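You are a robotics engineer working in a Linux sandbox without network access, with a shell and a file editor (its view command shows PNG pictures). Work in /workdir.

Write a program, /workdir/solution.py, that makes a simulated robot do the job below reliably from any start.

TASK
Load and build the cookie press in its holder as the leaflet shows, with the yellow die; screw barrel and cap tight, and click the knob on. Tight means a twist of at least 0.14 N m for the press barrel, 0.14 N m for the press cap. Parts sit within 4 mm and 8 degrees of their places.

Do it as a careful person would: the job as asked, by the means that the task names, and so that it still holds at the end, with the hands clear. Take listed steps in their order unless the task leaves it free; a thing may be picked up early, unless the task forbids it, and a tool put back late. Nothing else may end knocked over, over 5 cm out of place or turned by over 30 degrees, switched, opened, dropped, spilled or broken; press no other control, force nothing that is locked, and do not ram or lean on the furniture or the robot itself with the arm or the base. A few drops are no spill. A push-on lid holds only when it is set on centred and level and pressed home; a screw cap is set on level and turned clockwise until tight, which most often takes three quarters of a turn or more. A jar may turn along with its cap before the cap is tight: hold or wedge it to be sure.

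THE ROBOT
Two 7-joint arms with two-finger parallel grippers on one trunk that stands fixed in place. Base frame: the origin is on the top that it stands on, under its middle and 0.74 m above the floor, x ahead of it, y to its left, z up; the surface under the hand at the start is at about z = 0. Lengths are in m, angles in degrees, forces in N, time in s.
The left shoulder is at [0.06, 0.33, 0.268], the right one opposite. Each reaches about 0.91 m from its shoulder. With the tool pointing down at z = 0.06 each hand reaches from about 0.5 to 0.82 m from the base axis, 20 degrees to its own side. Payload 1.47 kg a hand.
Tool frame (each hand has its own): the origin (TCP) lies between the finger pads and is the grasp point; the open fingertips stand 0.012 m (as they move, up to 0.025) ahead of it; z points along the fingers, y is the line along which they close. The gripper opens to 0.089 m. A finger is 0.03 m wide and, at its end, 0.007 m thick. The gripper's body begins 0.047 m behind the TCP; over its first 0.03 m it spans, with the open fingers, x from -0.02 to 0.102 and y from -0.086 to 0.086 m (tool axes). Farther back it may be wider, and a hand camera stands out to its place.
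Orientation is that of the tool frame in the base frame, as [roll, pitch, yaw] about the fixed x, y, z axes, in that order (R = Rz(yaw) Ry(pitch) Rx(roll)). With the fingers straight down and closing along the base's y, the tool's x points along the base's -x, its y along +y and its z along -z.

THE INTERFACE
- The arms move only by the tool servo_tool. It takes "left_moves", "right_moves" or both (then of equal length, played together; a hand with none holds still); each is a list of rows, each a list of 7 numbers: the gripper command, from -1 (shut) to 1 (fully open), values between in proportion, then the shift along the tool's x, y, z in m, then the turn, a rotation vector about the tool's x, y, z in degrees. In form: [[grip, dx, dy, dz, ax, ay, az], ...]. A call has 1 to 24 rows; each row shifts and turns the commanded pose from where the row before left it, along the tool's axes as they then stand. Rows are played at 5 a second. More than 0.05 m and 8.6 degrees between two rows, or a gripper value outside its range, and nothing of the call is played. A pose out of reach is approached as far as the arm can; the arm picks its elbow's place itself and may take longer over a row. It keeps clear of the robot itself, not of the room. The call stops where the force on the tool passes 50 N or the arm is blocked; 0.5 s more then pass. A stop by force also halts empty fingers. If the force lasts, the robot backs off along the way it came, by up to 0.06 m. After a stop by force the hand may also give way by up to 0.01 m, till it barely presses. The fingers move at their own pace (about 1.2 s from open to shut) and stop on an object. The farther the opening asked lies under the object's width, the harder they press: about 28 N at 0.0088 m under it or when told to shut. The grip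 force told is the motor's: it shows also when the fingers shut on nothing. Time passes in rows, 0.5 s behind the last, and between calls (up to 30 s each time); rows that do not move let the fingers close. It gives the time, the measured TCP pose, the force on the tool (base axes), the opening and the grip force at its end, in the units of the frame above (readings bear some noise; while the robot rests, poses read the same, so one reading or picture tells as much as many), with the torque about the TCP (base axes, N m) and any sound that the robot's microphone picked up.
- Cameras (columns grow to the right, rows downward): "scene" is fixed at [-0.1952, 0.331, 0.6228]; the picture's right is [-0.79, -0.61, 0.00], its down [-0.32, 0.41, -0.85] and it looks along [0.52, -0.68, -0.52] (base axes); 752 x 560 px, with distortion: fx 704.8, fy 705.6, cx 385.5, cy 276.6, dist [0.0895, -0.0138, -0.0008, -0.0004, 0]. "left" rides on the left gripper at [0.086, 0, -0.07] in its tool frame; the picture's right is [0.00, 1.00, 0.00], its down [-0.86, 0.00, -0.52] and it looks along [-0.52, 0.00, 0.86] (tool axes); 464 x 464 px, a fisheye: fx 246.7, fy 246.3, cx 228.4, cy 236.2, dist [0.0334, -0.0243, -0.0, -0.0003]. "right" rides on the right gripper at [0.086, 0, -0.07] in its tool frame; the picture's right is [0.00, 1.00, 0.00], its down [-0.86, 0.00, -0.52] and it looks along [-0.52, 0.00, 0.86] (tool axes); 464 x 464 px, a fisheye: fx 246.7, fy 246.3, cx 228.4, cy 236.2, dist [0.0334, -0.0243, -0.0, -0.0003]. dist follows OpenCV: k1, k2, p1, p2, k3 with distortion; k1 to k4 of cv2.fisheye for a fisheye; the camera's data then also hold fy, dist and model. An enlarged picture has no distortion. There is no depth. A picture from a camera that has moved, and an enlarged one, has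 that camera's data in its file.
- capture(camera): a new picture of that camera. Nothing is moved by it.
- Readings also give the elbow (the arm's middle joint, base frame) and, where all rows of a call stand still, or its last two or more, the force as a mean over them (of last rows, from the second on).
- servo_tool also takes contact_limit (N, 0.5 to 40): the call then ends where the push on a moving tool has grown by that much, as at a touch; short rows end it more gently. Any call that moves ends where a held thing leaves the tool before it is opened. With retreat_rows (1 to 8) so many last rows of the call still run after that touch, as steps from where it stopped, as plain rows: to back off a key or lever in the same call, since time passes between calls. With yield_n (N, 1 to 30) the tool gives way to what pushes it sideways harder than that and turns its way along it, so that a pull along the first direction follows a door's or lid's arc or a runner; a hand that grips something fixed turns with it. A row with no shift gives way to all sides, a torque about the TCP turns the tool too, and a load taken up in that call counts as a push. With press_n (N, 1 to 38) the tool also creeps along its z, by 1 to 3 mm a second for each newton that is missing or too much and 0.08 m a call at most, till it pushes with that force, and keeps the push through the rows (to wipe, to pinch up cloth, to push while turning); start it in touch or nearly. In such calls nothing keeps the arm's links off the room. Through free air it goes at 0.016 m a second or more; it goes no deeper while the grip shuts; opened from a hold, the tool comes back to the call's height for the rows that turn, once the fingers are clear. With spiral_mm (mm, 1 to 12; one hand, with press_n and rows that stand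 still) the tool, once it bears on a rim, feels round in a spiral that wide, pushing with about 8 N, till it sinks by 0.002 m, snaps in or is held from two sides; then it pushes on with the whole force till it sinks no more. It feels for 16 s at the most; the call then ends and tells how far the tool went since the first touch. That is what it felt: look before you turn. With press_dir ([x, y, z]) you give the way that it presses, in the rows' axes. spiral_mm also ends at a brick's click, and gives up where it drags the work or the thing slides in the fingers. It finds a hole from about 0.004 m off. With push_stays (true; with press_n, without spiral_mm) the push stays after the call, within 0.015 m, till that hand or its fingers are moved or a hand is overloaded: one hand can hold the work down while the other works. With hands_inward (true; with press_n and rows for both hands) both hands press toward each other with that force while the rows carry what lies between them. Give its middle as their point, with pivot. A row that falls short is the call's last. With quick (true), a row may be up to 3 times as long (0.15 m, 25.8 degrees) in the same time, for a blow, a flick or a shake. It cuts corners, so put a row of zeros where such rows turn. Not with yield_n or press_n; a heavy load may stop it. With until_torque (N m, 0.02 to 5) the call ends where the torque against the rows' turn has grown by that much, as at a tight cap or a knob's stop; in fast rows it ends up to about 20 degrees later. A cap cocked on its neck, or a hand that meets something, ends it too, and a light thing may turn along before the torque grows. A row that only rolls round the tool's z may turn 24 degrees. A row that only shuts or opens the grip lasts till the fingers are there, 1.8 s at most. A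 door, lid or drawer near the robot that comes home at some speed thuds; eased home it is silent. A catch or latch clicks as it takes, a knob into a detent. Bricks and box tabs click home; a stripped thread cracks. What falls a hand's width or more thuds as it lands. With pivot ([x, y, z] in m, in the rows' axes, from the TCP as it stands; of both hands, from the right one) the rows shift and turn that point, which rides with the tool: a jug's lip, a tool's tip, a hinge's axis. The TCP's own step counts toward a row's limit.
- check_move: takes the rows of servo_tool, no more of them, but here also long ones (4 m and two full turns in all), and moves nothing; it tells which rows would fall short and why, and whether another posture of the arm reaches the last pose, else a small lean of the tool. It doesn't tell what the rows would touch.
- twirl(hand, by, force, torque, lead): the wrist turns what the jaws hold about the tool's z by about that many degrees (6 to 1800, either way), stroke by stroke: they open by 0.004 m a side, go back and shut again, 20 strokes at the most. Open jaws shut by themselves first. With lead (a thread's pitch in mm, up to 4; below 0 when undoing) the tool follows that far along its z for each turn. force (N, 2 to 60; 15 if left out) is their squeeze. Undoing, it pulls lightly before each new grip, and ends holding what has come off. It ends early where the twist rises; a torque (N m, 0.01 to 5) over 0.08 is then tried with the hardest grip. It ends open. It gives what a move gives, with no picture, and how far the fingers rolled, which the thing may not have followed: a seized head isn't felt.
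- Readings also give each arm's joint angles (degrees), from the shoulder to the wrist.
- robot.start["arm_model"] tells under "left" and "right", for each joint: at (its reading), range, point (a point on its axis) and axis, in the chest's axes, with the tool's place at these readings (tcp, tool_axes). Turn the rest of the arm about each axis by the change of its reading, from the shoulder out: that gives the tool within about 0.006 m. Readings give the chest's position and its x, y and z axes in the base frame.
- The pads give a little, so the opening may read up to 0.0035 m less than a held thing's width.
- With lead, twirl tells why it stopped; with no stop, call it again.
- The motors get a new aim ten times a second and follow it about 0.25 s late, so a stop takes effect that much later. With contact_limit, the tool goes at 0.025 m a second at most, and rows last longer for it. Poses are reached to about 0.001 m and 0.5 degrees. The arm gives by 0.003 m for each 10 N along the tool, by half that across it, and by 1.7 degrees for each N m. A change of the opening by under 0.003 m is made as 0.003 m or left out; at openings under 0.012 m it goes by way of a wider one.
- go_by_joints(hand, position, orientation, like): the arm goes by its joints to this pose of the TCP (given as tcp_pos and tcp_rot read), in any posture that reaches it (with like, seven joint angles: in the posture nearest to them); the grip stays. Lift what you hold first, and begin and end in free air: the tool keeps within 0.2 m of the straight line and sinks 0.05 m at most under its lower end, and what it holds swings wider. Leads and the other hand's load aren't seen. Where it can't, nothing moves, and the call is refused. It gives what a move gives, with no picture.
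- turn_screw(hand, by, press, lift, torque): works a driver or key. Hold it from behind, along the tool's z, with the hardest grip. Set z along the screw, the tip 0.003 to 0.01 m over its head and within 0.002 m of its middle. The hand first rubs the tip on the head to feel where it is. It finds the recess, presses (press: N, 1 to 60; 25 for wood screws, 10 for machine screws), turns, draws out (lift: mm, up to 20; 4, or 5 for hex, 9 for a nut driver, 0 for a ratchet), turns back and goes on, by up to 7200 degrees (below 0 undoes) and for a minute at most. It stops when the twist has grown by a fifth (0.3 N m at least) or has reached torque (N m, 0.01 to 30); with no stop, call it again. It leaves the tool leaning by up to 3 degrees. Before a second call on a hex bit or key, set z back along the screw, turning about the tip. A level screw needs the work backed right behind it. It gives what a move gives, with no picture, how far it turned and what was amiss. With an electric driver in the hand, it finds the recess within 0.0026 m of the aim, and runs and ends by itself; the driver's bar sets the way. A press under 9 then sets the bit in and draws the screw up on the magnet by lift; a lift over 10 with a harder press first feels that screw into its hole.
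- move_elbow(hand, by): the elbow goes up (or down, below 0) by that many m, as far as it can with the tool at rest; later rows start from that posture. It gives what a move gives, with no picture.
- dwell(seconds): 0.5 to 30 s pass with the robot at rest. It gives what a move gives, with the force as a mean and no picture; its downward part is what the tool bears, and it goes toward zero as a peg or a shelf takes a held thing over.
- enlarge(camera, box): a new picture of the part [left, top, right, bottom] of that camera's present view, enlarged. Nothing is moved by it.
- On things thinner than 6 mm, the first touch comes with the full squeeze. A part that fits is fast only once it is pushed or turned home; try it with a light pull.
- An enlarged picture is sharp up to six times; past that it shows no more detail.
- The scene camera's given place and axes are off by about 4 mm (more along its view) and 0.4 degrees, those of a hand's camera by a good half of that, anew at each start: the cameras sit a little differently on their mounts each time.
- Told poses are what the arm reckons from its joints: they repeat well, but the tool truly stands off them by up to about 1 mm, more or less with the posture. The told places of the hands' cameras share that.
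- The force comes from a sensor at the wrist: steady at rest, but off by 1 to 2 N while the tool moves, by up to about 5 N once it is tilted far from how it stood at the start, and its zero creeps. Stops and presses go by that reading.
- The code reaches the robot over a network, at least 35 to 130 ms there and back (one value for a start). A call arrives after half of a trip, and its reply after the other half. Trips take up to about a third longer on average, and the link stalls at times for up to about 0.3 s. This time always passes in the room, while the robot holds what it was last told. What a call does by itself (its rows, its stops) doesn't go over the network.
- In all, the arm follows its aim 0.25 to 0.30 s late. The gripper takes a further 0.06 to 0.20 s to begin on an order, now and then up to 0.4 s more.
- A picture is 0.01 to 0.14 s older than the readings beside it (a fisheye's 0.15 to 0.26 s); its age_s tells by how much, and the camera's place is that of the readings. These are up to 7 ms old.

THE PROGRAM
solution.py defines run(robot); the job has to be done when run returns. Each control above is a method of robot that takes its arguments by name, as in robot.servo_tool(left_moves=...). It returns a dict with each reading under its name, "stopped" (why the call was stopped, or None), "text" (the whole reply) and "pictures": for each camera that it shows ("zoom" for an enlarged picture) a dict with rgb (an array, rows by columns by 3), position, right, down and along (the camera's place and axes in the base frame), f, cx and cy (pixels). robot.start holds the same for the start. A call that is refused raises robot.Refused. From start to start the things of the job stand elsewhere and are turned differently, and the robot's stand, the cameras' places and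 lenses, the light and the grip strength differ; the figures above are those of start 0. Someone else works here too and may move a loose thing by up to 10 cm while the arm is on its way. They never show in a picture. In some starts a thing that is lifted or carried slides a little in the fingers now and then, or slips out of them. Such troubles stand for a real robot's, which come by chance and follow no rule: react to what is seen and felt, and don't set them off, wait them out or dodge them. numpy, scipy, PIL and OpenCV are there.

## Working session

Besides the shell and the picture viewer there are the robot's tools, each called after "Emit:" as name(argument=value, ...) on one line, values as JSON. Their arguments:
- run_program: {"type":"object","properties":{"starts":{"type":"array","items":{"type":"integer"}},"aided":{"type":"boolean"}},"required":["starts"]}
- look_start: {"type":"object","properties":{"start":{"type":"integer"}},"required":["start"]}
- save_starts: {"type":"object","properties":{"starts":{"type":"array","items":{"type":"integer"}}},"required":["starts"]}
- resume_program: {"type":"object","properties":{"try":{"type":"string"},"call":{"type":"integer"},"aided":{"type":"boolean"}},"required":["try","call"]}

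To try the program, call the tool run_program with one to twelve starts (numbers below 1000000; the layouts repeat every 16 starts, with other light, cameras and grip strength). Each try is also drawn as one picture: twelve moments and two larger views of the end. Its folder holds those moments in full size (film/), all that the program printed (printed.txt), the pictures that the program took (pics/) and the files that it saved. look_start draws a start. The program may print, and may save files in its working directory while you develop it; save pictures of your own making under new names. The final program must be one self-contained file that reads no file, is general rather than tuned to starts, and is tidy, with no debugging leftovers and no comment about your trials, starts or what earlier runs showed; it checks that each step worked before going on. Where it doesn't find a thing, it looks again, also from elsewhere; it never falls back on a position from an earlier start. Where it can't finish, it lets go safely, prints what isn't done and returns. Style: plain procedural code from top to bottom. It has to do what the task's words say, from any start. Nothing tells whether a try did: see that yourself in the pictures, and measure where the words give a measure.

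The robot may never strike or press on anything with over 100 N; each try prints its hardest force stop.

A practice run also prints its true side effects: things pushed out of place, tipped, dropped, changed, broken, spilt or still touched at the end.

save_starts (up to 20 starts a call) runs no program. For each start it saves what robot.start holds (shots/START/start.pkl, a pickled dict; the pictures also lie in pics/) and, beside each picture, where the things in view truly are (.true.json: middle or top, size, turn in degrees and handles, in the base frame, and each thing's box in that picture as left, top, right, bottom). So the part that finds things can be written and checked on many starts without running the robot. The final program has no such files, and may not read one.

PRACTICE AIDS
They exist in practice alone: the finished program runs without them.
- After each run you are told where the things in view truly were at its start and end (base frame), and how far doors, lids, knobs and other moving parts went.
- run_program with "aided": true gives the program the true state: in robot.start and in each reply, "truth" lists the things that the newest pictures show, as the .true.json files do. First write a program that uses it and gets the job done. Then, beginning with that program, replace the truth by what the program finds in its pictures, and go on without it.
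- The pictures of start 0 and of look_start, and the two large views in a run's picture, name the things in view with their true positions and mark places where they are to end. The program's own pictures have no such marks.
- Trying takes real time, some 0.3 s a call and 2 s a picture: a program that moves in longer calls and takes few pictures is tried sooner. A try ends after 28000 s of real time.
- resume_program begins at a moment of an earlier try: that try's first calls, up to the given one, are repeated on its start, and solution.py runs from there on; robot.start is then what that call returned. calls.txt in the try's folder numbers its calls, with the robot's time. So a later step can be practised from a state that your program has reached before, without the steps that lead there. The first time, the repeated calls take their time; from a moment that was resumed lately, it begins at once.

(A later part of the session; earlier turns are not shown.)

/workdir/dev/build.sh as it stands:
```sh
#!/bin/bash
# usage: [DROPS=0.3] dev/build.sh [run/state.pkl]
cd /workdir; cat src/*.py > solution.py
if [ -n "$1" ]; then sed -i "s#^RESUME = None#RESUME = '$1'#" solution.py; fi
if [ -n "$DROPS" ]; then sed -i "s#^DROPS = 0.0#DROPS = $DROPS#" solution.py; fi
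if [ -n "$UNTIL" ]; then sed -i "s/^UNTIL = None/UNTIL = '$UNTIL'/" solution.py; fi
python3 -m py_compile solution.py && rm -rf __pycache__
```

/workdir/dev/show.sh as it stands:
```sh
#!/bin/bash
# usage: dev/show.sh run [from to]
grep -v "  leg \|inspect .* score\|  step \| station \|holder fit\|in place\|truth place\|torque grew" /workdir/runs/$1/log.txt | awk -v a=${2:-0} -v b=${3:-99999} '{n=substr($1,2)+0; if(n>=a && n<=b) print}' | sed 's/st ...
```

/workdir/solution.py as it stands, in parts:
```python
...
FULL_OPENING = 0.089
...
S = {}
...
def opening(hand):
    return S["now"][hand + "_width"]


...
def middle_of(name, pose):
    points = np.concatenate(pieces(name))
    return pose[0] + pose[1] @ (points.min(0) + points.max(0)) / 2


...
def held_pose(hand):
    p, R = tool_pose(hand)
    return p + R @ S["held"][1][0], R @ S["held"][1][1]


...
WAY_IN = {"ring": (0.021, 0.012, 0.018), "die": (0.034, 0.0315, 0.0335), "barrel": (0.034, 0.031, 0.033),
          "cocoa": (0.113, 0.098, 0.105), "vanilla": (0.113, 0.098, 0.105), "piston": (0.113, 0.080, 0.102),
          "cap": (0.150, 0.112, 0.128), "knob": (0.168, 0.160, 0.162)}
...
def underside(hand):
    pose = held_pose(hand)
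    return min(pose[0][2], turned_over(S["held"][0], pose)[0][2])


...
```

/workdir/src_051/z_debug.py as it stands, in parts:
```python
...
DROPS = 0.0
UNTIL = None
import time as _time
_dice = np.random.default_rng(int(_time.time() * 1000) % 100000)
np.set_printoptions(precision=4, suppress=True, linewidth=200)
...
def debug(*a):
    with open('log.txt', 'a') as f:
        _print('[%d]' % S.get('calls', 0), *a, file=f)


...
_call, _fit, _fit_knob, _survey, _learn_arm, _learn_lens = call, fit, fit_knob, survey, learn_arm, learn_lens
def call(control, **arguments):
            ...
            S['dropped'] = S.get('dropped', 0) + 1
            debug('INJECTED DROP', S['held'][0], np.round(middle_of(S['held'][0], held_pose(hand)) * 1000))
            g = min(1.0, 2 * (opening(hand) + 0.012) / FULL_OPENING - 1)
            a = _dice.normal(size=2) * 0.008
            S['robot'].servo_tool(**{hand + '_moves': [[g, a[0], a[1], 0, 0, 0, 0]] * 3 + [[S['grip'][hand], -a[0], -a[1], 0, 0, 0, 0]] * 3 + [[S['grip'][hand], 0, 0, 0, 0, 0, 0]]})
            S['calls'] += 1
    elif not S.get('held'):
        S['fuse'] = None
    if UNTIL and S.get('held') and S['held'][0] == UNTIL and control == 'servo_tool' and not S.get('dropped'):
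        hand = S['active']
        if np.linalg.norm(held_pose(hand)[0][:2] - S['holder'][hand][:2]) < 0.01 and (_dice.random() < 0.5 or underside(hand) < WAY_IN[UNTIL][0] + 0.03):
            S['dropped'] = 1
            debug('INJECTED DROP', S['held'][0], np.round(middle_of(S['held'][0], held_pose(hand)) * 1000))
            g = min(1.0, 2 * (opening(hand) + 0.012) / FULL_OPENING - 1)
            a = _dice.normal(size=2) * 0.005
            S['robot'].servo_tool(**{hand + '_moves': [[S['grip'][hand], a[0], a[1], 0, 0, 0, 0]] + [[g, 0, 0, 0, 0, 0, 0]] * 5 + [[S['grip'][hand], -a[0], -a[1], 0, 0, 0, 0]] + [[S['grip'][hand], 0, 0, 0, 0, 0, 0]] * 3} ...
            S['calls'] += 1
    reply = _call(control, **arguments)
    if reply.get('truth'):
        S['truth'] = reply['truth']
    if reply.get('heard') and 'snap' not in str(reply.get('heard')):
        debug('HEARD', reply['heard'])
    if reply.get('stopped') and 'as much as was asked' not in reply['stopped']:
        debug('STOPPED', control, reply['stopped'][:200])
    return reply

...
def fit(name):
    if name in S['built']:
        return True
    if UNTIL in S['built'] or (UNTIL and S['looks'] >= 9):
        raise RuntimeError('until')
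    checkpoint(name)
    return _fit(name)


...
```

```bash
cd /workdir; python3 - <<'E'
exec(open('/workdir/dev/ed.py').read())
s=open('/workdir/src/z_debug.py').read()
a=s.index("    if UNTIL and S.get('held')"); b=s.index("    reply = _call(control")
s=s[:a]+'''    if OVER and S.get('held') and control == 'servo_tool' and S['held'][0] not in S.setdefault('tossed', []):
        hand, name = S['active'], S['held'][0]
        if np.linalg.norm(held_pose(hand)[0][:2] - S['holder'][hand][:2]) < 0.01 and underside(hand) > WAY_IN[name][0] + 0.03:
            S['tossed'].append(name)
            if _dice.random() < OVER.get(name, 0) and S.get('dropped', 0) < 3:
                S['dropped'] = S.get('dropped', 0) + 1
                g = min(1.0, 2 * (opening(hand) + 0.012) / FULL_OPENING - 1)
                a = np.clip(_dice.normal(size=2) * (0.007 if name == 'die' else 0.018), -0.03, 0.03)
                debug('INJECTED DROP', name, np.round(middle_of(name, held_pose(hand)) * 1000), np.round(a * 1000))
                S['robot'].servo_tool(**{hand + '_moves': [[S['grip'][hand], a[0], a[1], 0, 0, 0, 0]] + [[g, 0, 0, 0, 0, 0, 0]] * 5 + [[S['grip'][hand], -a[0], -a[1], 0, 0, 0, 0]] + [[S['grip'][hand], 0, 0, 0, 0, 0, 0]] * 4})
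                S['calls'] += 1
'''+s[b:]
s=s.replace("UNTIL = None\n","UNTIL = None\nOVER = None\n")
s=s.replace("(UNTIL and S['looks'] >= 9)","((UNTIL or OVER) and S['looks'] >= 12)")
open('/workdir/src/z_debug.py','w').write(s)
E
dev/build.sh; sed -i "s/^OVER = None/OVER = dict(ring=0.3, die=0.6, barrel=0.25, cocoa=0.2, vanilla=0.15, piston=0.3, cap=0.3)/" solution.py; grep -n "^OVER\|^UNTIL" solution.py
```

```text
2006:UNTIL = None
2007:OVER = dict(ring=0.3, die=0.6, barrel=0.25, cocoa=0.2, vanilla=0.15, piston=0.3, cap=0.3)
```

Emit:
run_program(starts=[320,321,322,323,324,325,326,328,330,332,334,335], aided=true)

```text
start 320: the program ran to its end; ended at 1529 s after 1013 calls; force stops 0; side effects: none; picture: runs/054_start320/film.png
truly, at the start (base frame, m): press ring middle [0.185, -0.293, 0.011], turned -126.0 degrees; press die middle [0.368, -0.064, 0.004], turned 123.0 degrees; cocoa dough middle [0.19, -0.15, 0.014], turned -85.0 degrees; vanilla dough middle [0.412, -0.24, 0.014], turned -43.0 degrees; press piston middle [0.399, -0.316, 0.035], turned -55.0 degrees; press barrel middle [0.457, 0.0, 0.022], turned 82.0 degrees; press cap middle [0.436, -0.16, 0.008], turned 4.0 degrees; press knob middle [0.142, -0.44, 0.012], turned -118.0 degrees; press die middle [0.343, 0.01, 0.004], turned -90.0 degrees; leaflet middle [0.625, -0.188, 0.133], turned -90.0 degrees; round mould cup middle [0.408, 0.145, 0.015], turned -90.0 degrees; hexagon mould cup middle [0.328, 0.145, 0.015], turned -106.0 degrees; press die middle [0.258, 0.01, 0.004], turned -90.0 degrees; mould button middle [0.438, 0.23, 0.008], turned -90.0 degrees; square mould cup middle [0.248, 0.153, 0.015], turned -98.0 degrees; mould button middle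 [0.243, 0.212, 0.008], turned -90.0 degrees
truly, at the end (base frame, m): press ring middle [0.328, -0.19, 0.023], turned 89.0 degrees; press die middle [0.328, -0.19, 0.02], turned 108.0 degrees; cocoa dough middle [0.327, -0.19, 0.038], turned -85.0 degrees; vanilla dough middle [0.328, -0.191, 0.066], turned -5.0 degrees; press piston middle [0.329, -0.189, 0.115], turned -26.0 degrees; press barrel middle [0.328, -0.19, 0.069], turned 59.0 degrees; press cap middle [0.328, -0.19, 0.111], turned 7.0 degrees; press knob middle [0.329, -0.189, 0.152], turned -29.0 degrees; leaflet middle [0.622, 0.34, 0.133], turned -90.0 degrees; mould button middle [0.438, 0.23, 0.008], turned -90.0 degrees; mould spring middle [0.243, 0.33, 0.01], turned -90.0 degrees; mould button middle [0.243, 0.27, 0.008], turned -90.0 degrees; round mould cup middle [0.408, 0.145, 0.015], turned -90.0 degrees; hexagon mould cup middle [0.328, 0.145, 0.015], turned -106.0 degrees; mould button middle [0.243, 0.212, 0.008], turned -90.0 degrees; square stamp middle [0.408, 0.527, 0.032], turned -81.0 degrees
Missed the ring
Looking for the ring
The ring has slipped out
Looking for the ring
The die has slipped out
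Looking for the die
Looking for the die
Looking for the die
Looking for the die
Looking for the die
Looking for the die
The piston has slipped out
Looking for the piston
Looking for the piston
Looking for the piston
The press is built.

start 321: the program ran to its end; ended at 789 s after 548 calls; force stops 0; side effects: none; picture: runs/054_start321/film.png
truly, at the start (base frame, m): press ring middle [0.216, -0.12, 0.011], turned -14.0 degrees; press die middle [0.305, -0.337, 0.004], turned -10.0 degrees; cocoa dough middle [0.418, -0.476, 0.014], turned 169.0 degrees; vanilla dough middle [0.229, -0.229, 0.014], turned 7.0 degrees; press piston middle [0.298, -0.492, 0.035], turned -47.0 degrees; press barrel middle [0.464, -0.187, 0.022], turned -6.0 degrees; press cap middle [0.386, -0.36, 0.008], turned 16.0 degrees; press knob middle [0.392, -0.094, 0.012], turned -23.0 degrees; press die middle [0.343, 0.01, 0.004], turned -90.0 degrees; leaflet middle [0.622, -0.19, 0.133], turned -90.0 degrees; round mould cup middle [0.408, 0.145, 0.015], turned -90.0 degrees; press die middle [0.258, 0.01, 0.004], turned -90.0 degrees; hexagon mould cup middle [0.328, 0.145, 0.015], turned -106.0 degrees; mould button middle [0.438, 0.23, 0.008], turned -90.0 degrees; square mould cup middle [0.248, 0.153, 0.015], turned -98.0 degrees; mould button middle [0.243, 0.212, 0.008], turned -90.0 degrees
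truly, at the end (base frame, m): press ring middle [0.328, -0.19, 0.023], turned -32.0 degrees; press die middle [0.328, -0.19, 0.02], turned 18.0 degrees; cocoa dough middle [0.33, -0.19, 0.038], turned -144.0 degrees; vanilla dough middle [0.327, -0.19, 0.066], turned 37.0 degrees; press piston middle [0.329, -0.189, 0.115], turned -16.0 degrees; press barrel middle [0.328, -0.19, 0.069], turned 88.0 degrees; press cap middle [0.328, -0.19, 0.111], turned 62.0 degrees; press knob middle [0.329, -0.189, 0.152], turned -38.0 degrees; leaflet middle [0.622, 0.34, 0.133], turned -90.0 degrees; mould button middle [0.438, 0.23, 0.008], turned -90.0 degrees; mould button middle [0.243, 0.27, 0.008], turned -90.0 degrees; round mould cup middle [0.408, 0.145, 0.015], turned -90.0 degrees; hexagon mould cup middle [0.328, 0.145, 0.015], turned -106.0 degrees; mould button middle [0.243, 0.212, 0.008], turned -90.0 degrees; square stamp middle [0.408, 0.527, 0.032], turned -81.0 degrees; round stamp middle [0.328, 0.535, 0.032], turned -90.0 degrees
The press is built.

start 322: the program ran to its end; ended at 1328 s after 900 calls; force stops 0; side effects: none; picture: runs/054_start322/film.png
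truly, at the start (base frame, m): press ring middle [0.16, -0.442, 0.011], turned -18.0 degrees; press die middle [0.283, -0.394, 0.004], turned 157.0 degrees; cocoa dough middle [0.43, -0.28, 0.014], turned -14.0 degrees; vanilla dough middle [0.359, -0.458, 0.014], turned 14.0 degrees; press piston middle [0.142, -0.259, 0.035], turned 35.0 degrees; press barrel middle [0.417, -0.182, 0.022], turned 83.0 degrees; press cap middle [0.389, -0.56, 0.008], turned 155.0 degrees; press knob middle [0.419, -0.378, 0.012], turned 19.0 degrees; round mould cup middle [0.408, 0.045, 0.015], turned -90.0 degrees; hexagon mould cup middle [0.328, 0.045, 0.015], turned -106.0 degrees; press die middle [0.343, -0.09, 0.004], turned -90.0 degrees; mould button middle [0.438, 0.13, 0.008], turned -90.0 degrees; press die middle [0.258, -0.09, 0.004], turned -90.0 degrees; square mould cup middle [0.248, 0.053, 0.015], turned -98.0 degrees; leaflet middle [0.614, -0.295, 0.133], turned -90.0 degrees; leaflet middle [0.622, 0.24, 0.133], turned -90.0 degrees
truly, at the end (base frame, m): press ring middle [0.328, -0.29, 0.023], turned 88.0 degrees; cocoa dough middle [0.327, -0.29, 0.038], turned -1.0 degrees; vanilla dough middle [0.328, -0.289, 0.066], turned 48.0 degrees; press piston middle [0.328, -0.29, 0.115], turned 7.0 degrees; press barrel middle [0.328, -0.29, 0.069], turned 134.0 degrees; press cap middle [0.389, -0.56, 0.008], turned 155.0 degrees; press knob middle [0.419, -0.378, 0.012], turned 19.0 degrees; hexagon stamp middle [0.248, 0.435, 0.032], turned -72.0 degrees; round stamp middle [0.328, 0.435, 0.032], turned -90.0 degrees; square stamp middle [0.411, 0.426, 0.032], turned -78.0 degrees; mould spring middle [0.243, 0.23, 0.01], turned -90.0 degrees; mould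 button middle [0.243, 0.17, 0.008], turned -90.0 degrees; mould button middle [0.243, 0.112, 0.008], turned -90.0 degrees; mould button middle [0.438, 0.13, 0.008], turned -90.0 degrees; square mould cup middle [0.248, 0.053, 0.015], turned -98.0 degrees; leaflet middle [0.622, 0.24, 0.133], turned -90.0 degrees
The barrel has slipped out
Looking for the barrel
Looking for the barrel
The barrel's thread doesn't take; turning it end for end
The piston has slipped out
Looking for the piston
Looking for the piston
Looking for the piston
Looking for the piston
Looking for the piston
Looking for the piston
Looking for the piston
Drawing the piston into the open
Looking for the piston
Looking for the piston
Looking for the piston
Looking for the piston
Looking for the piston
Had to stop: until
Not fitted: piston, cap, knob

start 323: the program ran to its end; ended at 1231 s after 833 calls; force stops 0; side effects: none; picture: runs/054_start323/film.png
truly, at the start (base frame, m): press ring middle [0.361, -0.457, 0.011], turned 60.0 degrees; press die middle [0.42, -0.227, 0.004], turned -25.0 degrees; cocoa dough middle [0.197, -0.366, 0.014], turned 43.0 degrees; vanilla dough middle [0.466, -0.484, 0.014], turned 154.0 degrees; press piston middle [0.274, -0.413, 0.035], turned 18.0 degrees; press barrel middle [0.44, -0.35, 0.022], turned -164.0 degrees; press cap middle [0.315, -0.176, 0.008], turned -60.0 degrees; press knob middle [0.134, -0.427, 0.012], turned -107.0 degrees; round mould cup middle [0.408, 0.045, 0.015], turned -90.0 degrees; press die middle [0.343, -0.09, 0.004], turned -90.0 degrees; hexagon mould cup middle [0.328, 0.045, 0.015], turned -106.0 degrees; mould button middle [0.438, 0.13, 0.008], turned -90.0 degrees; press die middle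 [0.258, -0.09, 0.004], turned -90.0 degrees; leaflet middle [0.622, -0.29, 0.133], turned -90.0 degrees; square mould cup middle [0.248, 0.053, 0.015], turned -98.0 degrees; mould button middle [0.243, 0.112, 0.008], turned -90.0 degrees
truly, at the end (base frame, m): press ring middle [0.328, -0.29, 0.023], turned 88.0 degrees; press die middle [0.328, -0.289, 0.02], turned -21.0 degrees; cocoa dough middle [0.328, -0.289, 0.038], turned 105.0 degrees; vanilla dough middle [0.329, -0.291, 0.066], turned -162.0 degrees; press piston middle [0.328, -0.289, 0.115], turned 49.0 degrees; press barrel middle [0.328, -0.29, 0.069], turned 87.0 degrees; press cap middle [0.328, -0.29, 0.111], turned -59.0 degrees; press knob middle [0.328, -0.289, 0.152], turned -77.0 degrees; square stamp middle [0.408, 0.427, 0.032], turned -81.0 degrees; round stamp middle [0.328, 0.435, 0.032], turned -90.0 degrees; leaflet middle [0.622, 0.24, 0.133], turned -90.0 degrees; hexagon stamp middle [0.248, 0.435, 0.032], turned -72.0 degrees; mould spring middle [0.243, 0.23, 0.01], turned -90.0 degrees; mould button middle [0.438, 0.13, 0.008], turned -90.0 degrees; mould button middle [0.243, 0.17, 0.008], turned -90.0 degrees; mould button middle [0.243, 0.112, 0.008], turned -90.0 degrees
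The die has slipped out
Looking for the die
Looking for the die
Looking for the die
Looking for the die
Looking for the die
Looking for the die
Looking for the die
Looking for the die
The barrel has slipped out
Looking for the barrel
The barrel's thread doesn't take; turning it end for end
The cap has slipped out
Looking for the cap
The press is built.

start 324: the program ran to its end; ended at 1191 s after 815 calls; force stops 0; side effects: none; picture: runs/054_start324/film.png
truly, at the start (base frame, m): press ring middle [0.206, -0.125, 0.011], turned -94.0 degrees; press die middle [0.295, -0.284, 0.004], turned 19.0 degrees; cocoa dough middle [0.419, -0.391, 0.014], turned 144.0 degrees; vanilla dough middle [0.316, -0.374, 0.014], turned -115.0 degrees; press piston middle [0.418, -0.159, 0.035], turned 175.0 degrees; press barrel middle [0.424, 0.078, 0.022], turned 172.0 degrees; press cap middle [0.09, -0.22, 0.008], turned 94.0 degrees; press knob middle [0.319, -0.066, 0.012], turned -6.0 degrees; leaflet middle [0.602, -0.214, 0.133], turned -86.0 degrees; press die middle [0.343, 0.01, 0.004], turned -90.0 degrees; round mould cup middle [0.408, 0.145, 0.015], turned -90.0 degrees; hexagon mould cup middle [0.328, 0.145, 0.015], turned -106.0 degrees; press die middle [0.258, 0.01, 0.004], turned -90.0 degrees; mould button middle [0.438, 0.23, 0.008], turned -90.0 degrees; square mould cup middle [0.248, 0.153, 0.015], turned -98.0 degrees; leaflet middle [0.622, 0.34, 0.133], turned -90.0 degrees
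truly, at the end (base frame, m): press ring middle [0.328, -0.19, 0.023], turned 28.0 degrees; press die middle [0.328, -0.19, 0.02], turned -17.0 degrees; cocoa dough middle [0.327, -0.19, 0.038], turned -168.0 degrees; vanilla dough middle [0.326, -0.19, 0.066], turned -87.0 degrees; press piston middle [0.328, -0.189, 0.115], turned 177.0 degrees; press barrel middle [0.328, -0.19, 0.069], turned -1.0 degrees; press cap middle [0.328, -0.19, 0.111], turned -55.0 degrees; press knob middle [0.328, -0.189, 0.152], turned -22.0 degrees; leaflet middle [0.622, 0.34, 0.133], turned -90.0 degrees; mould button middle [0.438, 0.23, 0.008], turned -90.0 degrees; mould button middle [0.243, 0.27, 0.008], turned -90.0 degrees; round mould cup middle [0.408, 0.145, 0.015], turned -90.0 degrees; hexagon mould cup middle [0.328, 0.145, 0.015], turned -106.0 degrees; mould button middle [0.243, 0.212, 0.008], turned -90.0 degrees; square stamp middle [0.408, 0.527, 0.032], turned -81.0 degrees; round stamp middle [0.328, 0.535, 0.032], turned -90.0 degrees
The ring has slipped out
Looking for the ring
The barrel's thread doesn't take; turning it end for end
The piston has slipped out
Looking for the piston
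The piston has slipped out
Looking for the piston
The press is built.

start 325: the program ran to its end; ended at 1022 s after 693 calls; force stops 0; side effects: none; picture: runs/054_start325/film.png
truly, at the start (base frame, m): press ring middle [0.189, -0.07, 0.011], turned -123.0 degrees; press die middle [0.181, -0.31, 0.004], turned 64.0 degrees; cocoa dough middle [0.458, -0.259, 0.014], turned 133.0 degrees; vanilla dough middle [0.279, -0.399, 0.014], turned -164.0 degrees; press piston middle [0.452, -0.331, 0.035], turned -34.0 degrees; press barrel middle [0.301, -0.072, 0.022], turned 72.0 degrees; press cap middle [0.358, -0.43, 0.008], turned -169.0 degrees; press knob middle [0.441, -0.038, 0.012], turned -160.0 degrees; leaflet middle [0.603, -0.192, 0.133], turned -90.0 degrees; round mould cup middle [0.408, 0.145, 0.015], turned -90.0 degrees; press die middle [0.343, 0.01, 0.004], turned -90.0 degrees; hexagon mould cup middle [0.328, 0.145, 0.015], turned -106.0 degrees; mould button middle [0.438, 0.23, 0.008], turned -90.0 degrees; press die middle [0.258, 0.01, 0.004], turned -90.0 degrees; leaflet middle [0.622, 0.34, 0.133], turned -90.0 degrees; square mould cup middle [0.248, 0.153, 0.015], turned -98.0 degrees
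truly, at the end (base frame, m): press ring middle [0.328, -0.19, 0.023], turned -151.0 degrees; press die middle [0.329, -0.191, 0.02], turned 42.0 degrees; cocoa dough middle [0.308, -0.261, 0.014], turned -158.0 degrees; vanilla dough middle [0.279, -0.399, 0.014], turned -164.0 degrees; press piston middle [0.452, -0.331, 0.035], turned -34.0 degrees; press barrel middle [0.328, -0.19, 0.069], turned 72.0 degrees; press cap middle [0.358, -0.43, 0.008], turned -169.0 degrees; press knob middle [0.441, -0.038, 0.012], turned -160.0 degrees; leaflet middle [0.622, 0.34, 0.133], turned -90.0 degrees; mould button middle [0.438, 0.23, 0.008], turned -90.0 degrees; mould button middle [0.243, 0.27, 0.008], turned -90.0 degrees; round mould cup middle [0.408, 0.145, 0.015], turned -90.0 degrees; hexagon mould cup middle [0.328, 0.145, 0.015], turned -106.0 degrees; mould button middle [0.243, 0.212, 0.008], turned -90.0 degrees; square stamp middle [0.408, 0.527, 0.032], turned -81.0 degrees; round stamp middle [0.328, 0.535, 0.032], turned -90.0 degrees
The cocoa has slipped out
Looking for the cocoa
Looking for the cocoa
Looking for the cocoa
Looking for the cocoa
Looking for the cocoa
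Looking for the cocoa
Looking for the cocoa
Looking for the cocoa
Looking for the cocoa
Looking for the cocoa
Looking for the cocoa
Looking for the cocoa
Drawing the cocoa into the open
Looking for the cocoa
Looking for the cocoa
Drawing the cocoa into the open
Looking for the cocoa
Looking for the cocoa
Had to stop: until
Not fitted: cocoa, vanilla, piston, cap, knob

start 326: the program ran to its end; ended at 1315 s after 866 calls; force stops 0; side effects: none; picture: runs/054_start326/film.png
truly, at the start (base frame, m): press ring middle [0.376, 0.081, 0.011], turned -56.0 degrees; press die middle [0.246, -0.017, 0.004], turned 32.0 degrees; cocoa dough middle [0.141, -0.128, 0.014], turned 84.0 degrees; vanilla dough middle [0.275, -0.44, 0.014], turned -123.0 degrees; press piston middle [0.357, -0.309, 0.035], turned 135.0 degrees; press barrel middle [0.393, -0.225, 0.022], turned -149.0 degrees; press cap middle [0.405, -0.127, 0.008], turned 128.0 degrees; press knob middle [0.337, 0.0, 0.012], turned 51.0 degrees; leaflet middle [0.572, -0.14, 0.133], turned -90.0 degrees; round mould cup middle [0.358, 0.195, 0.015], turned -90.0 degrees; press die middle [0.293, 0.06, 0.004], turned -90.0 degrees; hexagon mould cup middle [0.278, 0.195, 0.015], turned -106.0 degrees; mould button middle [0.388, 0.28, 0.008], turned -90.0 degrees; press die middle [0.208, 0.06, 0.004], turned -90.0 degrees; leaflet middle [0.572, 0.39, 0.133], turned -90.0 degrees; square mould cup middle [0.198, 0.203, 0.015], turned -98.0 degrees
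truly, at the end (base frame, m): press ring middle [0.278, -0.14, 0.023], turned 88.0 degrees; press die middle [0.278, -0.14, 0.02], turned 17.0 degrees; cocoa dough middle [0.276, -0.14, 0.038], turned 144.0 degrees; vanilla dough middle [0.279, -0.14, 0.066], turned 83.0 degrees; press piston middle [0.278, -0.139, 0.115], turned 149.0 degrees; press barrel middle [0.278, -0.14, 0.069], turned -118.0 degrees; press cap middle [0.278, -0.14, 0.111], turned 114.0 degrees; press knob middle [0.278, -0.139, 0.152], turned 5.0 degrees; leaflet middle [0.572, 0.39, 0.133], turned -90.0 degrees; mould button middle [0.388, 0.28, 0.008], turned -90.0 degrees; round mould cup middle [0.358, 0.195, 0.015], turned -90.0 degrees; hexagon mould cup middle [0.278, 0.195, 0.015], turned -106.0 degrees; mould button middle [0.193, 0.32, 0.008], turned -90.0 degrees; mould spring middle [0.193, 0.38, 0.01], turned -90.0 degrees; mould button middle [0.193, 0.262, 0.008], turned -90.0 degrees; square mould cup middle [0.198, 0.203, 0.015], turned -98.0 degrees
The ring has slipped out
Looking for the ring
Drawing the ring into the open
Looking for the ring
The die has slipped out
Looking for the die
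Looking for the die
Looking for the die
Drawing the die into the open
Looking for the die
The barrel's thread doesn't take; turning it end for end
The barrel has slipped out
Looking for the barrel
The press is built.

start 328: the program ran to its end; ended at 1876 s after 1153 calls; force stops 0; side effects: none; picture: runs/054_start328/film.png
truly, at the start (base frame, m): press ring middle [0.135, -0.089, 0.011], turned 139.0 degrees; press die middle [0.331, -0.189, 0.004], turned -52.0 degrees; cocoa dough middle [0.366, -0.119, 0.014], turned 126.0 degrees; vanilla dough middle [0.247, -0.048, 0.014], turned 165.0 degrees; press piston middle [0.212, -0.297, 0.035], turned -79.0 degrees; press barrel middle [0.34, 0.064, 0.022], turned 100.0 degrees; press cap middle [0.029, -0.125, 0.008], turned 84.0 degrees; press knob middle [0.285, -0.489, 0.012], turned 4.0 degrees; leaflet middle [0.524, -0.185, 0.133], turned -90.0 degrees; press die middle [0.243, 0.01, 0.004], turned -90.0 degrees; round mould cup middle [0.308, 0.145, 0.015], turned -90.0 degrees; hexagon mould cup middle [0.228, 0.145, 0.015], turned -106.0 degrees; mould button middle [0.338, 0.23, 0.008], turned -90.0 degrees; press die middle [0.158, 0.01, 0.004], turned -90.0 degrees; leaflet middle [0.522, 0.34, 0.133], turned -90.0 degrees; square mould cup middle [0.148, 0.153, 0.015], turned -98.0 degrees
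truly, at the end (base frame, m): press ring middle [0.228, -0.19, 0.023], turned 148.0 degrees; press die middle [0.228, -0.19, 0.02], turned -107.0 degrees; cocoa dough middle [0.228, -0.19, 0.038], turned -142.0 degrees; vanilla dough middle [0.229, -0.189, 0.066], turned 176.0 degrees; press piston middle [0.229, -0.191, 0.115], turned 161.0 degrees; press barrel middle [0.228, -0.19, 0.068], turned 69.0 degrees; press cap middle [0.127, -0.109, 0.008], turned 88.0 degrees; press knob middle [0.285, -0.489, 0.012], turned 4.0 degrees; leaflet middle [0.522, 0.34, 0.133], turned -90.0 degrees; mould button middle [0.338, 0.23, 0.008], turned -90.0 degrees; round mould cup middle [0.308, 0.145, 0.015], turned -90.0 degrees; square stamp middle [0.308, 0.527, 0.032], turned -81.0 degrees; hexagon mould cup middle [0.228, 0.145, 0.015], turned -106.0 degrees; mould button middle [0.143, 0.27, 0.008], turned -90.0 degrees; round stamp middle [0.228, 0.535, 0.032], turned -90.0 degrees; mould button middle [0.143, 0.212, 0.008], turned -90.0 degrees
The die has slipped out
Looking for the die
Looking for the die
Looking for the die
Looking for the die
Looking for the die
Looking for the die
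Looking for the die
Looking for the die
The barrel's thread doesn't take; turning it end for end
The barrel has slipped out
Looking for the barrel
The barrel's thread doesn't take; turning it end for end
The cocoa has slipped out
Looking for the cocoa
The piston has slipped out
Looking for the piston
Looking for the piston
The piston has slipped out
Looking for the piston
The cap has slipped out
Looking for the cap
Not fitted: cap, knob

start 330: the program ran to its end; ended at 1727 s after 1133 calls; force stops 0; side effects: none; picture: runs/054_start330/film.png
truly, at the start (base frame, m): press ring middle [0.145, -0.05, 0.011], turned -62.0 degrees; press die middle [0.063, -0.176, 0.004], turned -164.0 degrees; cocoa dough middle [0.081, 0.084, 0.014], turned 72.0 degrees; vanilla dough middle [0.367, -0.186, 0.014], turned -169.0 degrees; press piston middle [0.358, -0.273, 0.035], turned -68.0 degrees; press barrel middle [0.341, 0.042, 0.022], turned -24.0 degrees; press cap middle [0.31, -0.413, 0.008], turned -80.0 degrees; press knob middle [0.265, -0.231, 0.012], turned 99.0 degrees; leaflet middle [0.525, -0.162, 0.133], turned -90.0 degrees; press die middle [0.243, 0.06, 0.004], turned -90.0 degrees; round mould cup middle [0.308, 0.195, 0.015], turned -90.0 degrees
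truly, at the end (base frame, m): press ring middle [0.228, -0.14, 0.023], turned 27.0 degrees; press die middle [0.228, -0.14, 0.02], turned 132.0 degrees; cocoa dough middle [0.229, -0.141, 0.038], turned -113.0 degrees; vanilla dough middle [0.228, -0.14, 0.066], turned -166.0 degrees; press piston middle [0.082, -0.019, 0.012], turned 100.0 degrees; press barrel middle [0.228, -0.14, 0.069], turned 26.0 degrees; press cap middle [0.31, -0.413, 0.008], turned -80.0 degrees; press knob middle [0.265, -0.231, 0.012], turned 99.0 degrees; press die middle [0.158, 0.06, 0.004], turned -90.0 degrees; press die middle [0.243, 0.06, 0.004], turned -90.0 degrees; leaflet middle [0.525, -0.162, 0.133], turned -90.0 degrees; hexagon mould cup middle [0.228, 0.195, 0.015], turned -106.0 degrees; square mould cup middle [0.148, 0.203, 0.015], turned -98.0 degrees
The ring has slipped out
Looking for the ring
The die has slipped out
Looking for the die
Looking for the die
Looking for the die
Looking for the die
Looking for the die
Looking for the die
Looking for the die
Looking for the die
Looking for the die
The piston has slipped out
Looking for the piston
Looking for the piston
Looking for the piston
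Looking for the piston
Looking for the piston
Looking for the piston
Looking for the piston
Looking for the piston
Looking for the piston
Looking for the piston
Looking for the piston
Looking for the piston
Had to stop: until
Not fitted: piston, cap, knob

start 332: the program ran to its end; ended at 1359 s after 840 calls; force stops 0; side effects: none; picture: runs/054_start332/film.png
truly, at the start (base frame, m): press ring middle [0.187, -0.106, 0.011], turned 106.0 degrees; press die middle [0.228, -0.207, 0.004], turned 31.0 degrees; cocoa dough middle [0.261, -0.121, 0.014], turned 48.0 degrees; vanilla dough middle [0.35, -0.334, 0.014], turned 153.0 degrees; press piston middle [0.19, -0.297, 0.035], turned -140.0 degrees; press barrel middle [0.424, -0.29, 0.022], turned -109.0 degrees; press cap middle [0.457, -0.15, 0.008], turned 162.0 degrees; press knob middle [0.32, -0.468, 0.012], turned 90.0 degrees; press die middle [0.343, 0.01, 0.004], turned -90.0 degrees; press die middle [0.258, 0.01, 0.004], turned -90.0 degrees; leaflet middle [0.622, -0.19, 0.133], turned -90.0 degrees; round mould cup middle [0.408, 0.145, 0.015], turned -90.0 degrees; hexagon mould cup middle [0.328, 0.145, 0.015], turned -106.0 degrees; square mould cup middle [0.248, 0.153, 0.015], turned -98.0 degrees; mould button middle [0.438, 0.23, 0.008], turned -90.0 degrees; mould button middle [0.243, 0.212, 0.008], turned -90.0 degrees
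truly, at the end (base frame, m): press ring middle [0.328, -0.19, 0.023], turned 148.0 degrees; press die middle [0.328, -0.19, 0.02], turned 78.0 degrees; cocoa dough middle [0.329, -0.191, 0.038], turned -158.0 degrees; vanilla dough middle [0.327, -0.19, 0.066], turned -180.0 degrees; press piston middle [0.328, -0.189, 0.115], turned -155.0 degrees; press barrel middle [0.328, -0.19, 0.069], turned 58.0 degrees; press cap middle [0.328, -0.19, 0.111], turned 163.0 degrees; press knob middle [0.328, -0.189, 0.152], turned -45.0 degrees; leaflet middle [0.622, 0.34, 0.133], turned -90.0 degrees; mould button middle [0.438, 0.23, 0.008], turned -90.0 degrees; mould spring middle [0.243, 0.33, 0.01], turned -90.0 degrees; mould button middle [0.243, 0.27, 0.008], turned -90.0 degrees; round mould cup middle [0.408, 0.145, 0.015], turned -90.0 degrees; hexagon mould cup middle [0.328, 0.145, 0.015], turned -106.0 degrees; mould button middle [0.243, 0.212, 0.008], turned -90.0 degrees; square stamp middle [0.408, 0.527, 0.032], turned -81.0 degrees
The die has slipped out
Looking for the die
Looking for the die
Looking for the die
Looking for the die
Looking for the die
Looking for the die
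The barrel's thread doesn't take; turning it end for end
The cocoa has slipped out
Looking for the cocoa
The press is built.

start 334: the program ran to its end; ended at 1038 s after 831 calls; force stops 0; side effects: none; picture: runs/054_start334/film.png
truly, at the start (base frame, m): press ring middle [0.19, -0.165, 0.011], turned 70.0 degrees; press die middle [0.365, -0.217, 0.004], turned -175.0 degrees; cocoa dough middle [0.395, -0.296, 0.014], turned -109.0 degrees; vanilla dough middle [0.209, -0.412, 0.014], turned -9.0 degrees; press piston middle [0.368, -0.004, 0.035], turned -54.0 degrees; press barrel middle [0.342, -0.09, 0.022], turned 93.0 degrees; press cap middle [0.326, -0.378, 0.008], turned -27.0 degrees; press knob middle [0.161, -0.083, 0.012], turned -115.0 degrees; leaflet middle [0.572, -0.14, 0.133], turned -90.0 degrees; press die middle [0.293, 0.06, 0.004], turned -90.0 degrees; round mould cup middle [0.358, 0.195, 0.015], turned -90.0 degrees; press die middle [0.208, 0.06, 0.004], turned -90.0 degrees; hexagon mould cup middle [0.278, 0.195, 0.015], turned -106.0 degrees
truly, at the end (base frame, m): press ring middle [0.278, -0.14, 0.023], turned 87.0 degrees; press die middle [0.278, -0.14, 0.02], turned 42.0 degrees; cocoa dough middle [0.251, -0.266, 0.021], turned 137.0 degrees; vanilla dough middle [0.209, -0.412, 0.014], turned -9.0 degrees; press piston middle [0.368, -0.004, 0.035], turned -54.0 degrees; press barrel middle [0.278, -0.14, 0.069], turned -102.0 degrees; press cap middle [0.257, -0.308, 0.008], turned -25.0 degrees; press knob middle [0.161, -0.083, 0.012], turned -115.0 degrees; leaflet middle [0.572, 0.39, 0.133], turned -90.0 degrees; mould button middle [0.388, 0.28, 0.008], turned -90.0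 degrees; round mould cup middle [0.358, 0.195, 0.015], turned -90.0 degrees; hexagon mould cup middle [0.278, 0.195, 0.015], turned -106.0 degrees; mould button middle [0.193, 0.32, 0.008], turned -90.0 degrees; mould spring middle [0.193, 0.38, 0.01], turned -90.0 degrees; mould button middle [0.193, 0.262, 0.008], turned -90.0 degrees; square mould cup middle [0.198, 0.203, 0.015], turned -98.0 degrees
The die has slipped out
Looking for the die
The die has slipped out
Looking for the die
Looking for the die
Looking for the die
The barrel has slipped out
Looking for the barrel
The barrel's thread doesn't take; turning it end for end
Not fitted: cocoa, vanilla, piston, cap, knob

start 335: the program ran to its end; ended at 1141 s after 736 calls; force stops 0; side effects: none; picture: runs/054_start335/film.png
truly, at the start (base frame, m): press ring middle [0.182, -0.285, 0.011], turned 58.0 degrees; press die middle [0.389, -0.085, 0.004], turned -33.0 degrees; cocoa dough middle [0.288, -0.298, 0.014], turned -39.0 degrees; vanilla dough middle [0.215, -0.364, 0.014], turned -155.0 degrees; press piston middle [0.298, -0.409, 0.035], turned -51.0 degrees; press barrel middle [0.471, 0.009, 0.022], turned 93.0 degrees; press cap middle [0.195, -0.079, 0.008], turned -157.0 degrees; press knob middle [0.118, -0.424, 0.012], turned 62.0 degrees; press die middle [0.343, 0.01, 0.004], turned -90.0 degrees; press die middle [0.258, 0.01, 0.004], turned -90.0 degrees; round mould cup middle [0.408, 0.145, 0.015], turned -90.0 degrees; hexagon mould cup middle [0.328, 0.145, 0.015], turned -106.0 degrees; leaflet middle [0.583, -0.268, 0.133], turned -92.0 degrees; square mould cup middle [0.248, 0.153, 0.015], turned -98.0 degrees; mould button middle [0.438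, 0.23, 0.008], turned -90.0 degrees; mould button middle [0.243, 0.212, 0.008], turned -90.0 degrees
truly, at the end (base frame, m): press ring middle [0.328, -0.19, 0.023], turned 28.0 degrees; press die middle [0.329, -0.19, 0.02], turned -27.0 degrees; cocoa dough middle [0.328, -0.188, 0.038], turned -24.0 degrees; vanilla dough middle [0.328, -0.188, 0.066], turned 134.0 degrees; press piston middle [0.337, -0.207, 0.148], turned -5.0 degrees; press barrel middle [0.328, -0.19, 0.069], turned 147.0 degrees; press cap middle [0.195, -0.079, 0.008], turned -157.0 degrees; press knob middle [0.118, -0.424, 0.012], turned 62.0 degrees; hexagon mould cup middle [0.328, 0.145, 0.015], turned -106.0 degrees; round mould cup middle [0.408, 0.145, 0.015], turned -90.0 degrees; square mould cup middle [0.248, 0.153, 0.015], turned -98.0 degrees; press die middle [0.343, 0.01, 0.004], turned -90.0 degrees; press die middle [0.258, 0.01, 0.004], turned -90.0 degrees; mould button middle [0.243, 0.212, 0.008], turned -90.0 degrees; mould button middle [0.438, 0.23, 0.008], turned -90.0 degrees; mould button middle [0.243, 0.27, 0.008], turned -90.0 degrees
The barrel's thread doesn't take; turning it end for end
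The piston has slipped out
Looking for the piston
Looking for the piston
Looking for the piston
Looking for the piston
Looking for the piston
Looking for the piston
Looking for the piston
Looking for the piston
Looking for the piston
Looking for the piston
Looking for the piston
Drawing the piston into the open
Looking for the piston
Looking for the piston
Looking for the piston
Had to stop: until
Not fitted: piston, cap, knob
```

```bash
cd /workdir; f(){ echo "== $1"; sed -n "/INJECTED DROP $2/,\$p" runs/054_start$1/log.txt | grep -v "Looking\|Traceback\|File\|^  \|Runtime\|^$\|TROUBLE\|====\|truth\|slipped" | sed 's/yaw [-0-9.]* //; s/Tz.*\(w 0\)/\1/; s/^\(\[[0-9]*\]\) things.*\('$2' [-0-9 ]*\).*/\1 found \2/; s/^\(\[[0-9]*\]\) things.*/\1 none/' | cut -c1-110 | uniq | head -${3:-30} | tr '\n' '|'; echo; }; f 322 piston 34; f 325 cocoa 44
```

```text
== 322
[513] INJECTED DROP piston [ 327. -290.  198.] [  3. -10.]|[537] found piston 408 431 1|[537] pick piston left lean -0 [-16. -17.  -0. 143.   0.  54. 149.]|[541] inspect piston score 0.77 support 0.25 [410.8 426.6  35. ] up 1.0|[566] found piston 248 439 1|[566] pick piston left lean -0 [-30. -54.  -0. 166.   0.  68.  -0.]|[574] inspect piston score 0.74 support 0.24 [245.3 434.8  35. ] up 1.0|[574] inspect piston score 0.38 support 0.08 [275.2 443.   12.2] up -0.2|[599] found piston 329 441 1|[599] pick piston left lean -0 [-22. -33.  -0. 155.   0.  58.  -7.]|[606] inspect piston score 0.68 support 0.19 [329.5 433.5  35. ] up 1.0|[606] inspect piston score 0.36 support 0.11 [343.2 456.5  12.2] up -0.2|[606] inspect piston score 0.33 support 0.12 [352.9 425.9  12.2] up -0.2|[631] found piston 410 433 1|[631] pick piston left lean -0 [-16. -17.  -0. 143.   0.  54.  -1.]|[638] inspect piston score 0.77 support 0.24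 [410.  425.5  35. ] up 1.0|[638] inspect piston score 0.47 support 0.07 [432.1 447.2  12.2] up -0.2|[638] inspect piston score 0.47 support 0.20 [418.9 417.7  12.2] up -0.2|[638] inspect piston score 0.45 support 0.10 [430.1 449.9  12.2] up -0.2|[663] found piston 248 438 1|[663] pick piston left lean -0 [-30. -54.  -0. 166.   0.  68.   0.]|[671] inspect piston score 0.74 support 0.28 [248.4 432.4  35. ] up 1.0|[696] found piston 328 441 1|[696] pick piston left lean -0 [-22. -33.  -0. 155.   0.  58.   8.]|[703] inspect piston score 0.68 support 0.19 [329.6 431.5  35. ] up 1.0|[703] inspect piston score 0.37 support 0.10 [332.2 460.   12.2] up -0.2|[703] inspect piston score 0.34 support 0.12 [354.6 433.5  12.2] up -0.2|[728] found piston 408 432 1|[728] PRINT Drawing the piston into the open|[735] inspect piston score 0.77 support 0.10 [402.1 425.6  35. ] up 1.0|[735] inspect piston score 0.74 support 0.36 [387.6 420.5  12.2] up -0.2|[735] inspect piston score 0.73 support 0.28 [387.  419.2  12.2] up -0.2|[735] inspect piston score 0.71 support 0.14 [386.2 430.5  12.2] up -0.2|[735] inspect piston score 0.45 support 0.10 [435.2 448.8  12.2] up -0.2|
== 325
[243] INJECTED DROP cocoa [ 327. -190.  177.] [-9. 16.]|[276] none|[302] none|[329] none|[336] in place cocoa 0.36|[361] none|[386] none|[411] none|[417] in place cocoa 0.36|[442] none|[466] none|[490] none|[496] in place cocoa 0.35|[521] none|[546] none|[573] found cocoa 341 -152 1|[573] PRINT Drawing the cocoa into the open|[577] inspect cocoa score 0.26 support 0.16 [ 336.  -151.6   14. ] up 1.0|[577] inspect cocoa score 0.26 support 0.05 [ 326.4 -154.1   17.5] up 0.0|[577] inspect cocoa score 0.26 support 0.27 [ 333.4 -170.9   17.5] up 0.0|[577] inspect cocoa score 0.26 support 0.15 [ 329.  -167.1   17.5] up 0.0|[577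] inspect cocoa score 0.26 support 0.24 [ 326.  -169.5   17.5] up 0.0|[580] dragged -28.3 r [0.3281, -0.1099, 0.0419] F [0.5, -0.4, 2.0] w 0.0 22.6  |[606] none|[632] found cocoa 341 -153 1|[632] PRINT Drawing the cocoa into the open|[638] inspect cocoa score 0.26 support 0.09 [ 326.6 -153.9   17.5] up 0.0|[638] inspect cocoa score 0.26 support 0.05 [ 322.6 -168.1   17.5] up 0.0|[638] inspect cocoa score 0.26 support 0.22 [ 326.1 -169.8   17.5] up 0.0|[638] inspect cocoa score 0.25 support 0.23 [ 329.  -173.6   17.5] up 0.0|[641] dragged -26.4 r [0.3288, -0.1107, 0.0438] F [0.6, -0.5, 2.1] w 0.0 22.6  |[668] none|[693] none|[693] PRINT Had to stop: until|[693] PRINT Not fitted: cocoa, vanilla, piston, cap, knob|
```

```bash
cd /workdir; g(){ echo "== $1"; W=120 dev/show.sh 054_start$1 $2 $3 | grep -v "Looking\|Traceback\|File\|^  \|Runtime\|^$\|TROUBLE\|truth\|slipped" | sed 's/yaw [-0-9.]* //; s/Tz.*\(w 0\)/\1/' | cut -c1-120 | uniq -f1 | head -${4:-20}; }; grep -n "INJECTED\|==== cap" runs/054_start328/log.txt | head -8;  n=$(grep "==== cap" runs/054_start328/log.txt | head -1 | tr -d '[]' | cut -d' ' -f1); g 328 $n 9999 22; n=$(grep "==== cocoa" runs/054_start334/log.txt | head -1 | tr -d '[]' | cut -d' ' -f1); g 334 $n 9999 16; grep "things" runs/054_start334/log.txt | tail -2; grep "things\|pick piston" runs/054_start330/log.txt | tail -12 | cut -c1-90; grep "things\|Drawing\|dragged" runs/054_start335/log.txt | tail -8 | cut -c1-90
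```

```text
22:[101] INJECTED DROP die [ 230. -190.  109.] [-2.  8.]
154:[672] INJECTED DROP cocoa [ 230. -191.  177.] [-12. -30.]
183:[789] INJECTED DROP piston [ 228. -189.  198.] [21. -9.]
217:[916] ==== cap 1449.1
220:[916] ==== cap 1449.1
240:[972] ==== cap 1553.3
259:[985] ==== cap 1578.9
278:[998] ==== cap 1601.3
== 328
[916] ==== cap 1449.1
[916] pick cap right lean -0 [145. -73. -49. 170. -47.  80. 108.]
[916] NO WAY right [ 26. -43.  26. 156.  19.  66. 118.] [145. -73. -49. 170. -47.  80. 108.]
[916] ==== cap 1449.1
[916] pick cap right lean -15 [145. -49. -37. 164. -35.  76. 166.]
[916] NO WAY right [ 26. -43.  26. 156.  19.  66. 118.] [145. -49. -37. 164. -35.  76. 166.]
[916] pick cap right lean -30 [160. -60. -30. 174. -53.  85. 133.]
[932] gripped r [0.0302, -0.1257, 0.0279] F [-0.4, -0.8, -0.4] w 0.0541 21.8  
[934] STOPPED go_by_joints stopped (right hand): the held thing left the tool; the commanded pose is now the measured on
[966] things knob 286 -489 1; cap 127 -110 1;
[966] pick cap left lean -0 [  1.  60.  95. 125. -62.  77. 155.]
[972] ==== cap 1553.3
[972] pick cap left lean -53 [  59.   15.   -1.  124.   53.   72. -139.]
[978] pick cap left lean -0 [   1.   59.   95.  126.  -62.   76. -145.]
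[985] ==== cap 1578.9
[985] pick cap left lean -53 [  59.   15.   -1.  124.   53.   72. -139.]
[991] pick cap left lean -0 [   1.   59.   95.  126.  -62.   76. -145.]
[998] ==== cap 1601.3
[998] pick cap left lean -53 [  59.   15.   -1.  124.   53.   72. -139.]
[1004] pick cap left lean -0 [   1.   59.   95.  126.  -62.   76. -145.]
[1010] ==== cap 1623.4
[1010] pick cap left lean -53 [  59.   15.   -1.  124.   53.   72. -139.]
== 334
[456] ==== cocoa 675.3
[456] pick cocoa left lean -0 [  52.   38.   28.   81.  -19.   65. -127.]
[459] ==== cocoa 678.5
[459] pick cocoa right lean 30 [-20. -21.  23. 152.  19.  77.  11.]
[468] pick cocoa right lean 30 [-30. -34.  20. 162.  32.  77.  27.]
[471] pick cocoa right lean 30 [-10. -18.  24. 149.   9.  78.  -2.]
[474] pick cocoa right lean 30 [-22. -23.  23. 154.  21.  78.  13.]
[477] pick cocoa right lean 30 [-30. -35.  20. 163.  33.  77.  29.]
[480] pick cocoa right lean 30 [-12. -18.  24. 149.  10.  78.  -0.]
[483] pick cocoa right lean 30 [-23. -24.  23. 154.  21.  78.  14.]
[486] pick cocoa right lean 30 [ -6. -18.  25. 149.   6.  77.  -6.]
[489] ==== cocoa 710.8
[489] pick cocoa right lean 30 [-20. -22.  23. 153.  19.  78.  11.]
[492] pick cocoa right lean 30 [-30. -34.  20. 162.  32.  77.  28.]
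[495] pick cocoa right lean 30 [-11. -18.  24. 149.   9.  78.  -1.]
[498] pick cocoa right lean 30 [-27. -28.  22. 158.  27.  77.  21.]
[236] things barrel 342 -91 0; cap 328 -379 1; vanilla 210 -414 1; piston 368 -4 1; cocoa 396 -297 1; knob 162 -83 1;
[323] things cap 328 -379 1; vanilla 210 -414 1; piston 368 -4 1; knob 162 -83 1; barrel 368 -276 0; cocoa 401 -305 1;
[826] things cap 309 -413 1; knob 265 -231 1;
[852] things cap 309 -413 1; knob 265 -231 1;
[876] things cap 309 -413 1; knob 265 -231 1;
[907] things cap 309 -413 1; knob 265 -231 1;
[933] things cap 309 -413 1; knob 265 -231 1;
[964] things cap 309 -413 1; knob 265 -231 1; piston -15 -337 1;
[991] things cap 309 -413 1; knob 265 -231 1;
[1017] things cap 309 -413 1; knob 265 -231 1;
[1046] things cap 309 -413 1; knob 265 -231 1;
[1073] things cap 309 -413 1; knob 265 -231 1;
[1100] things cap 309 -413 1; knob 265 -231 1;
[1127] things cap 309 -413 1; knob 265 -231 1;
[603] things cap 197 -80 1; knob 121 -422 1;
[629] things cap 197 -80 1; knob 121 -422 1;
[656] things cap 197 -80 1; knob 121 -422 1; piston -23 -358 1;
[656] PRINT Drawing the piston into the open
[670] dragged 29.4 r [-0.0538, -0.3041, 0.064] yaw -60.1 F [1.3, 0.3, 0.4] Tz -0.16 w 0.0 
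[689] things cap 197 -80 1; knob 121 -422 1;
[714] things cap 197 -80 1; knob 121 -422 1;
[736] things cap 197 -80 1; knob 121 -422 1;
```

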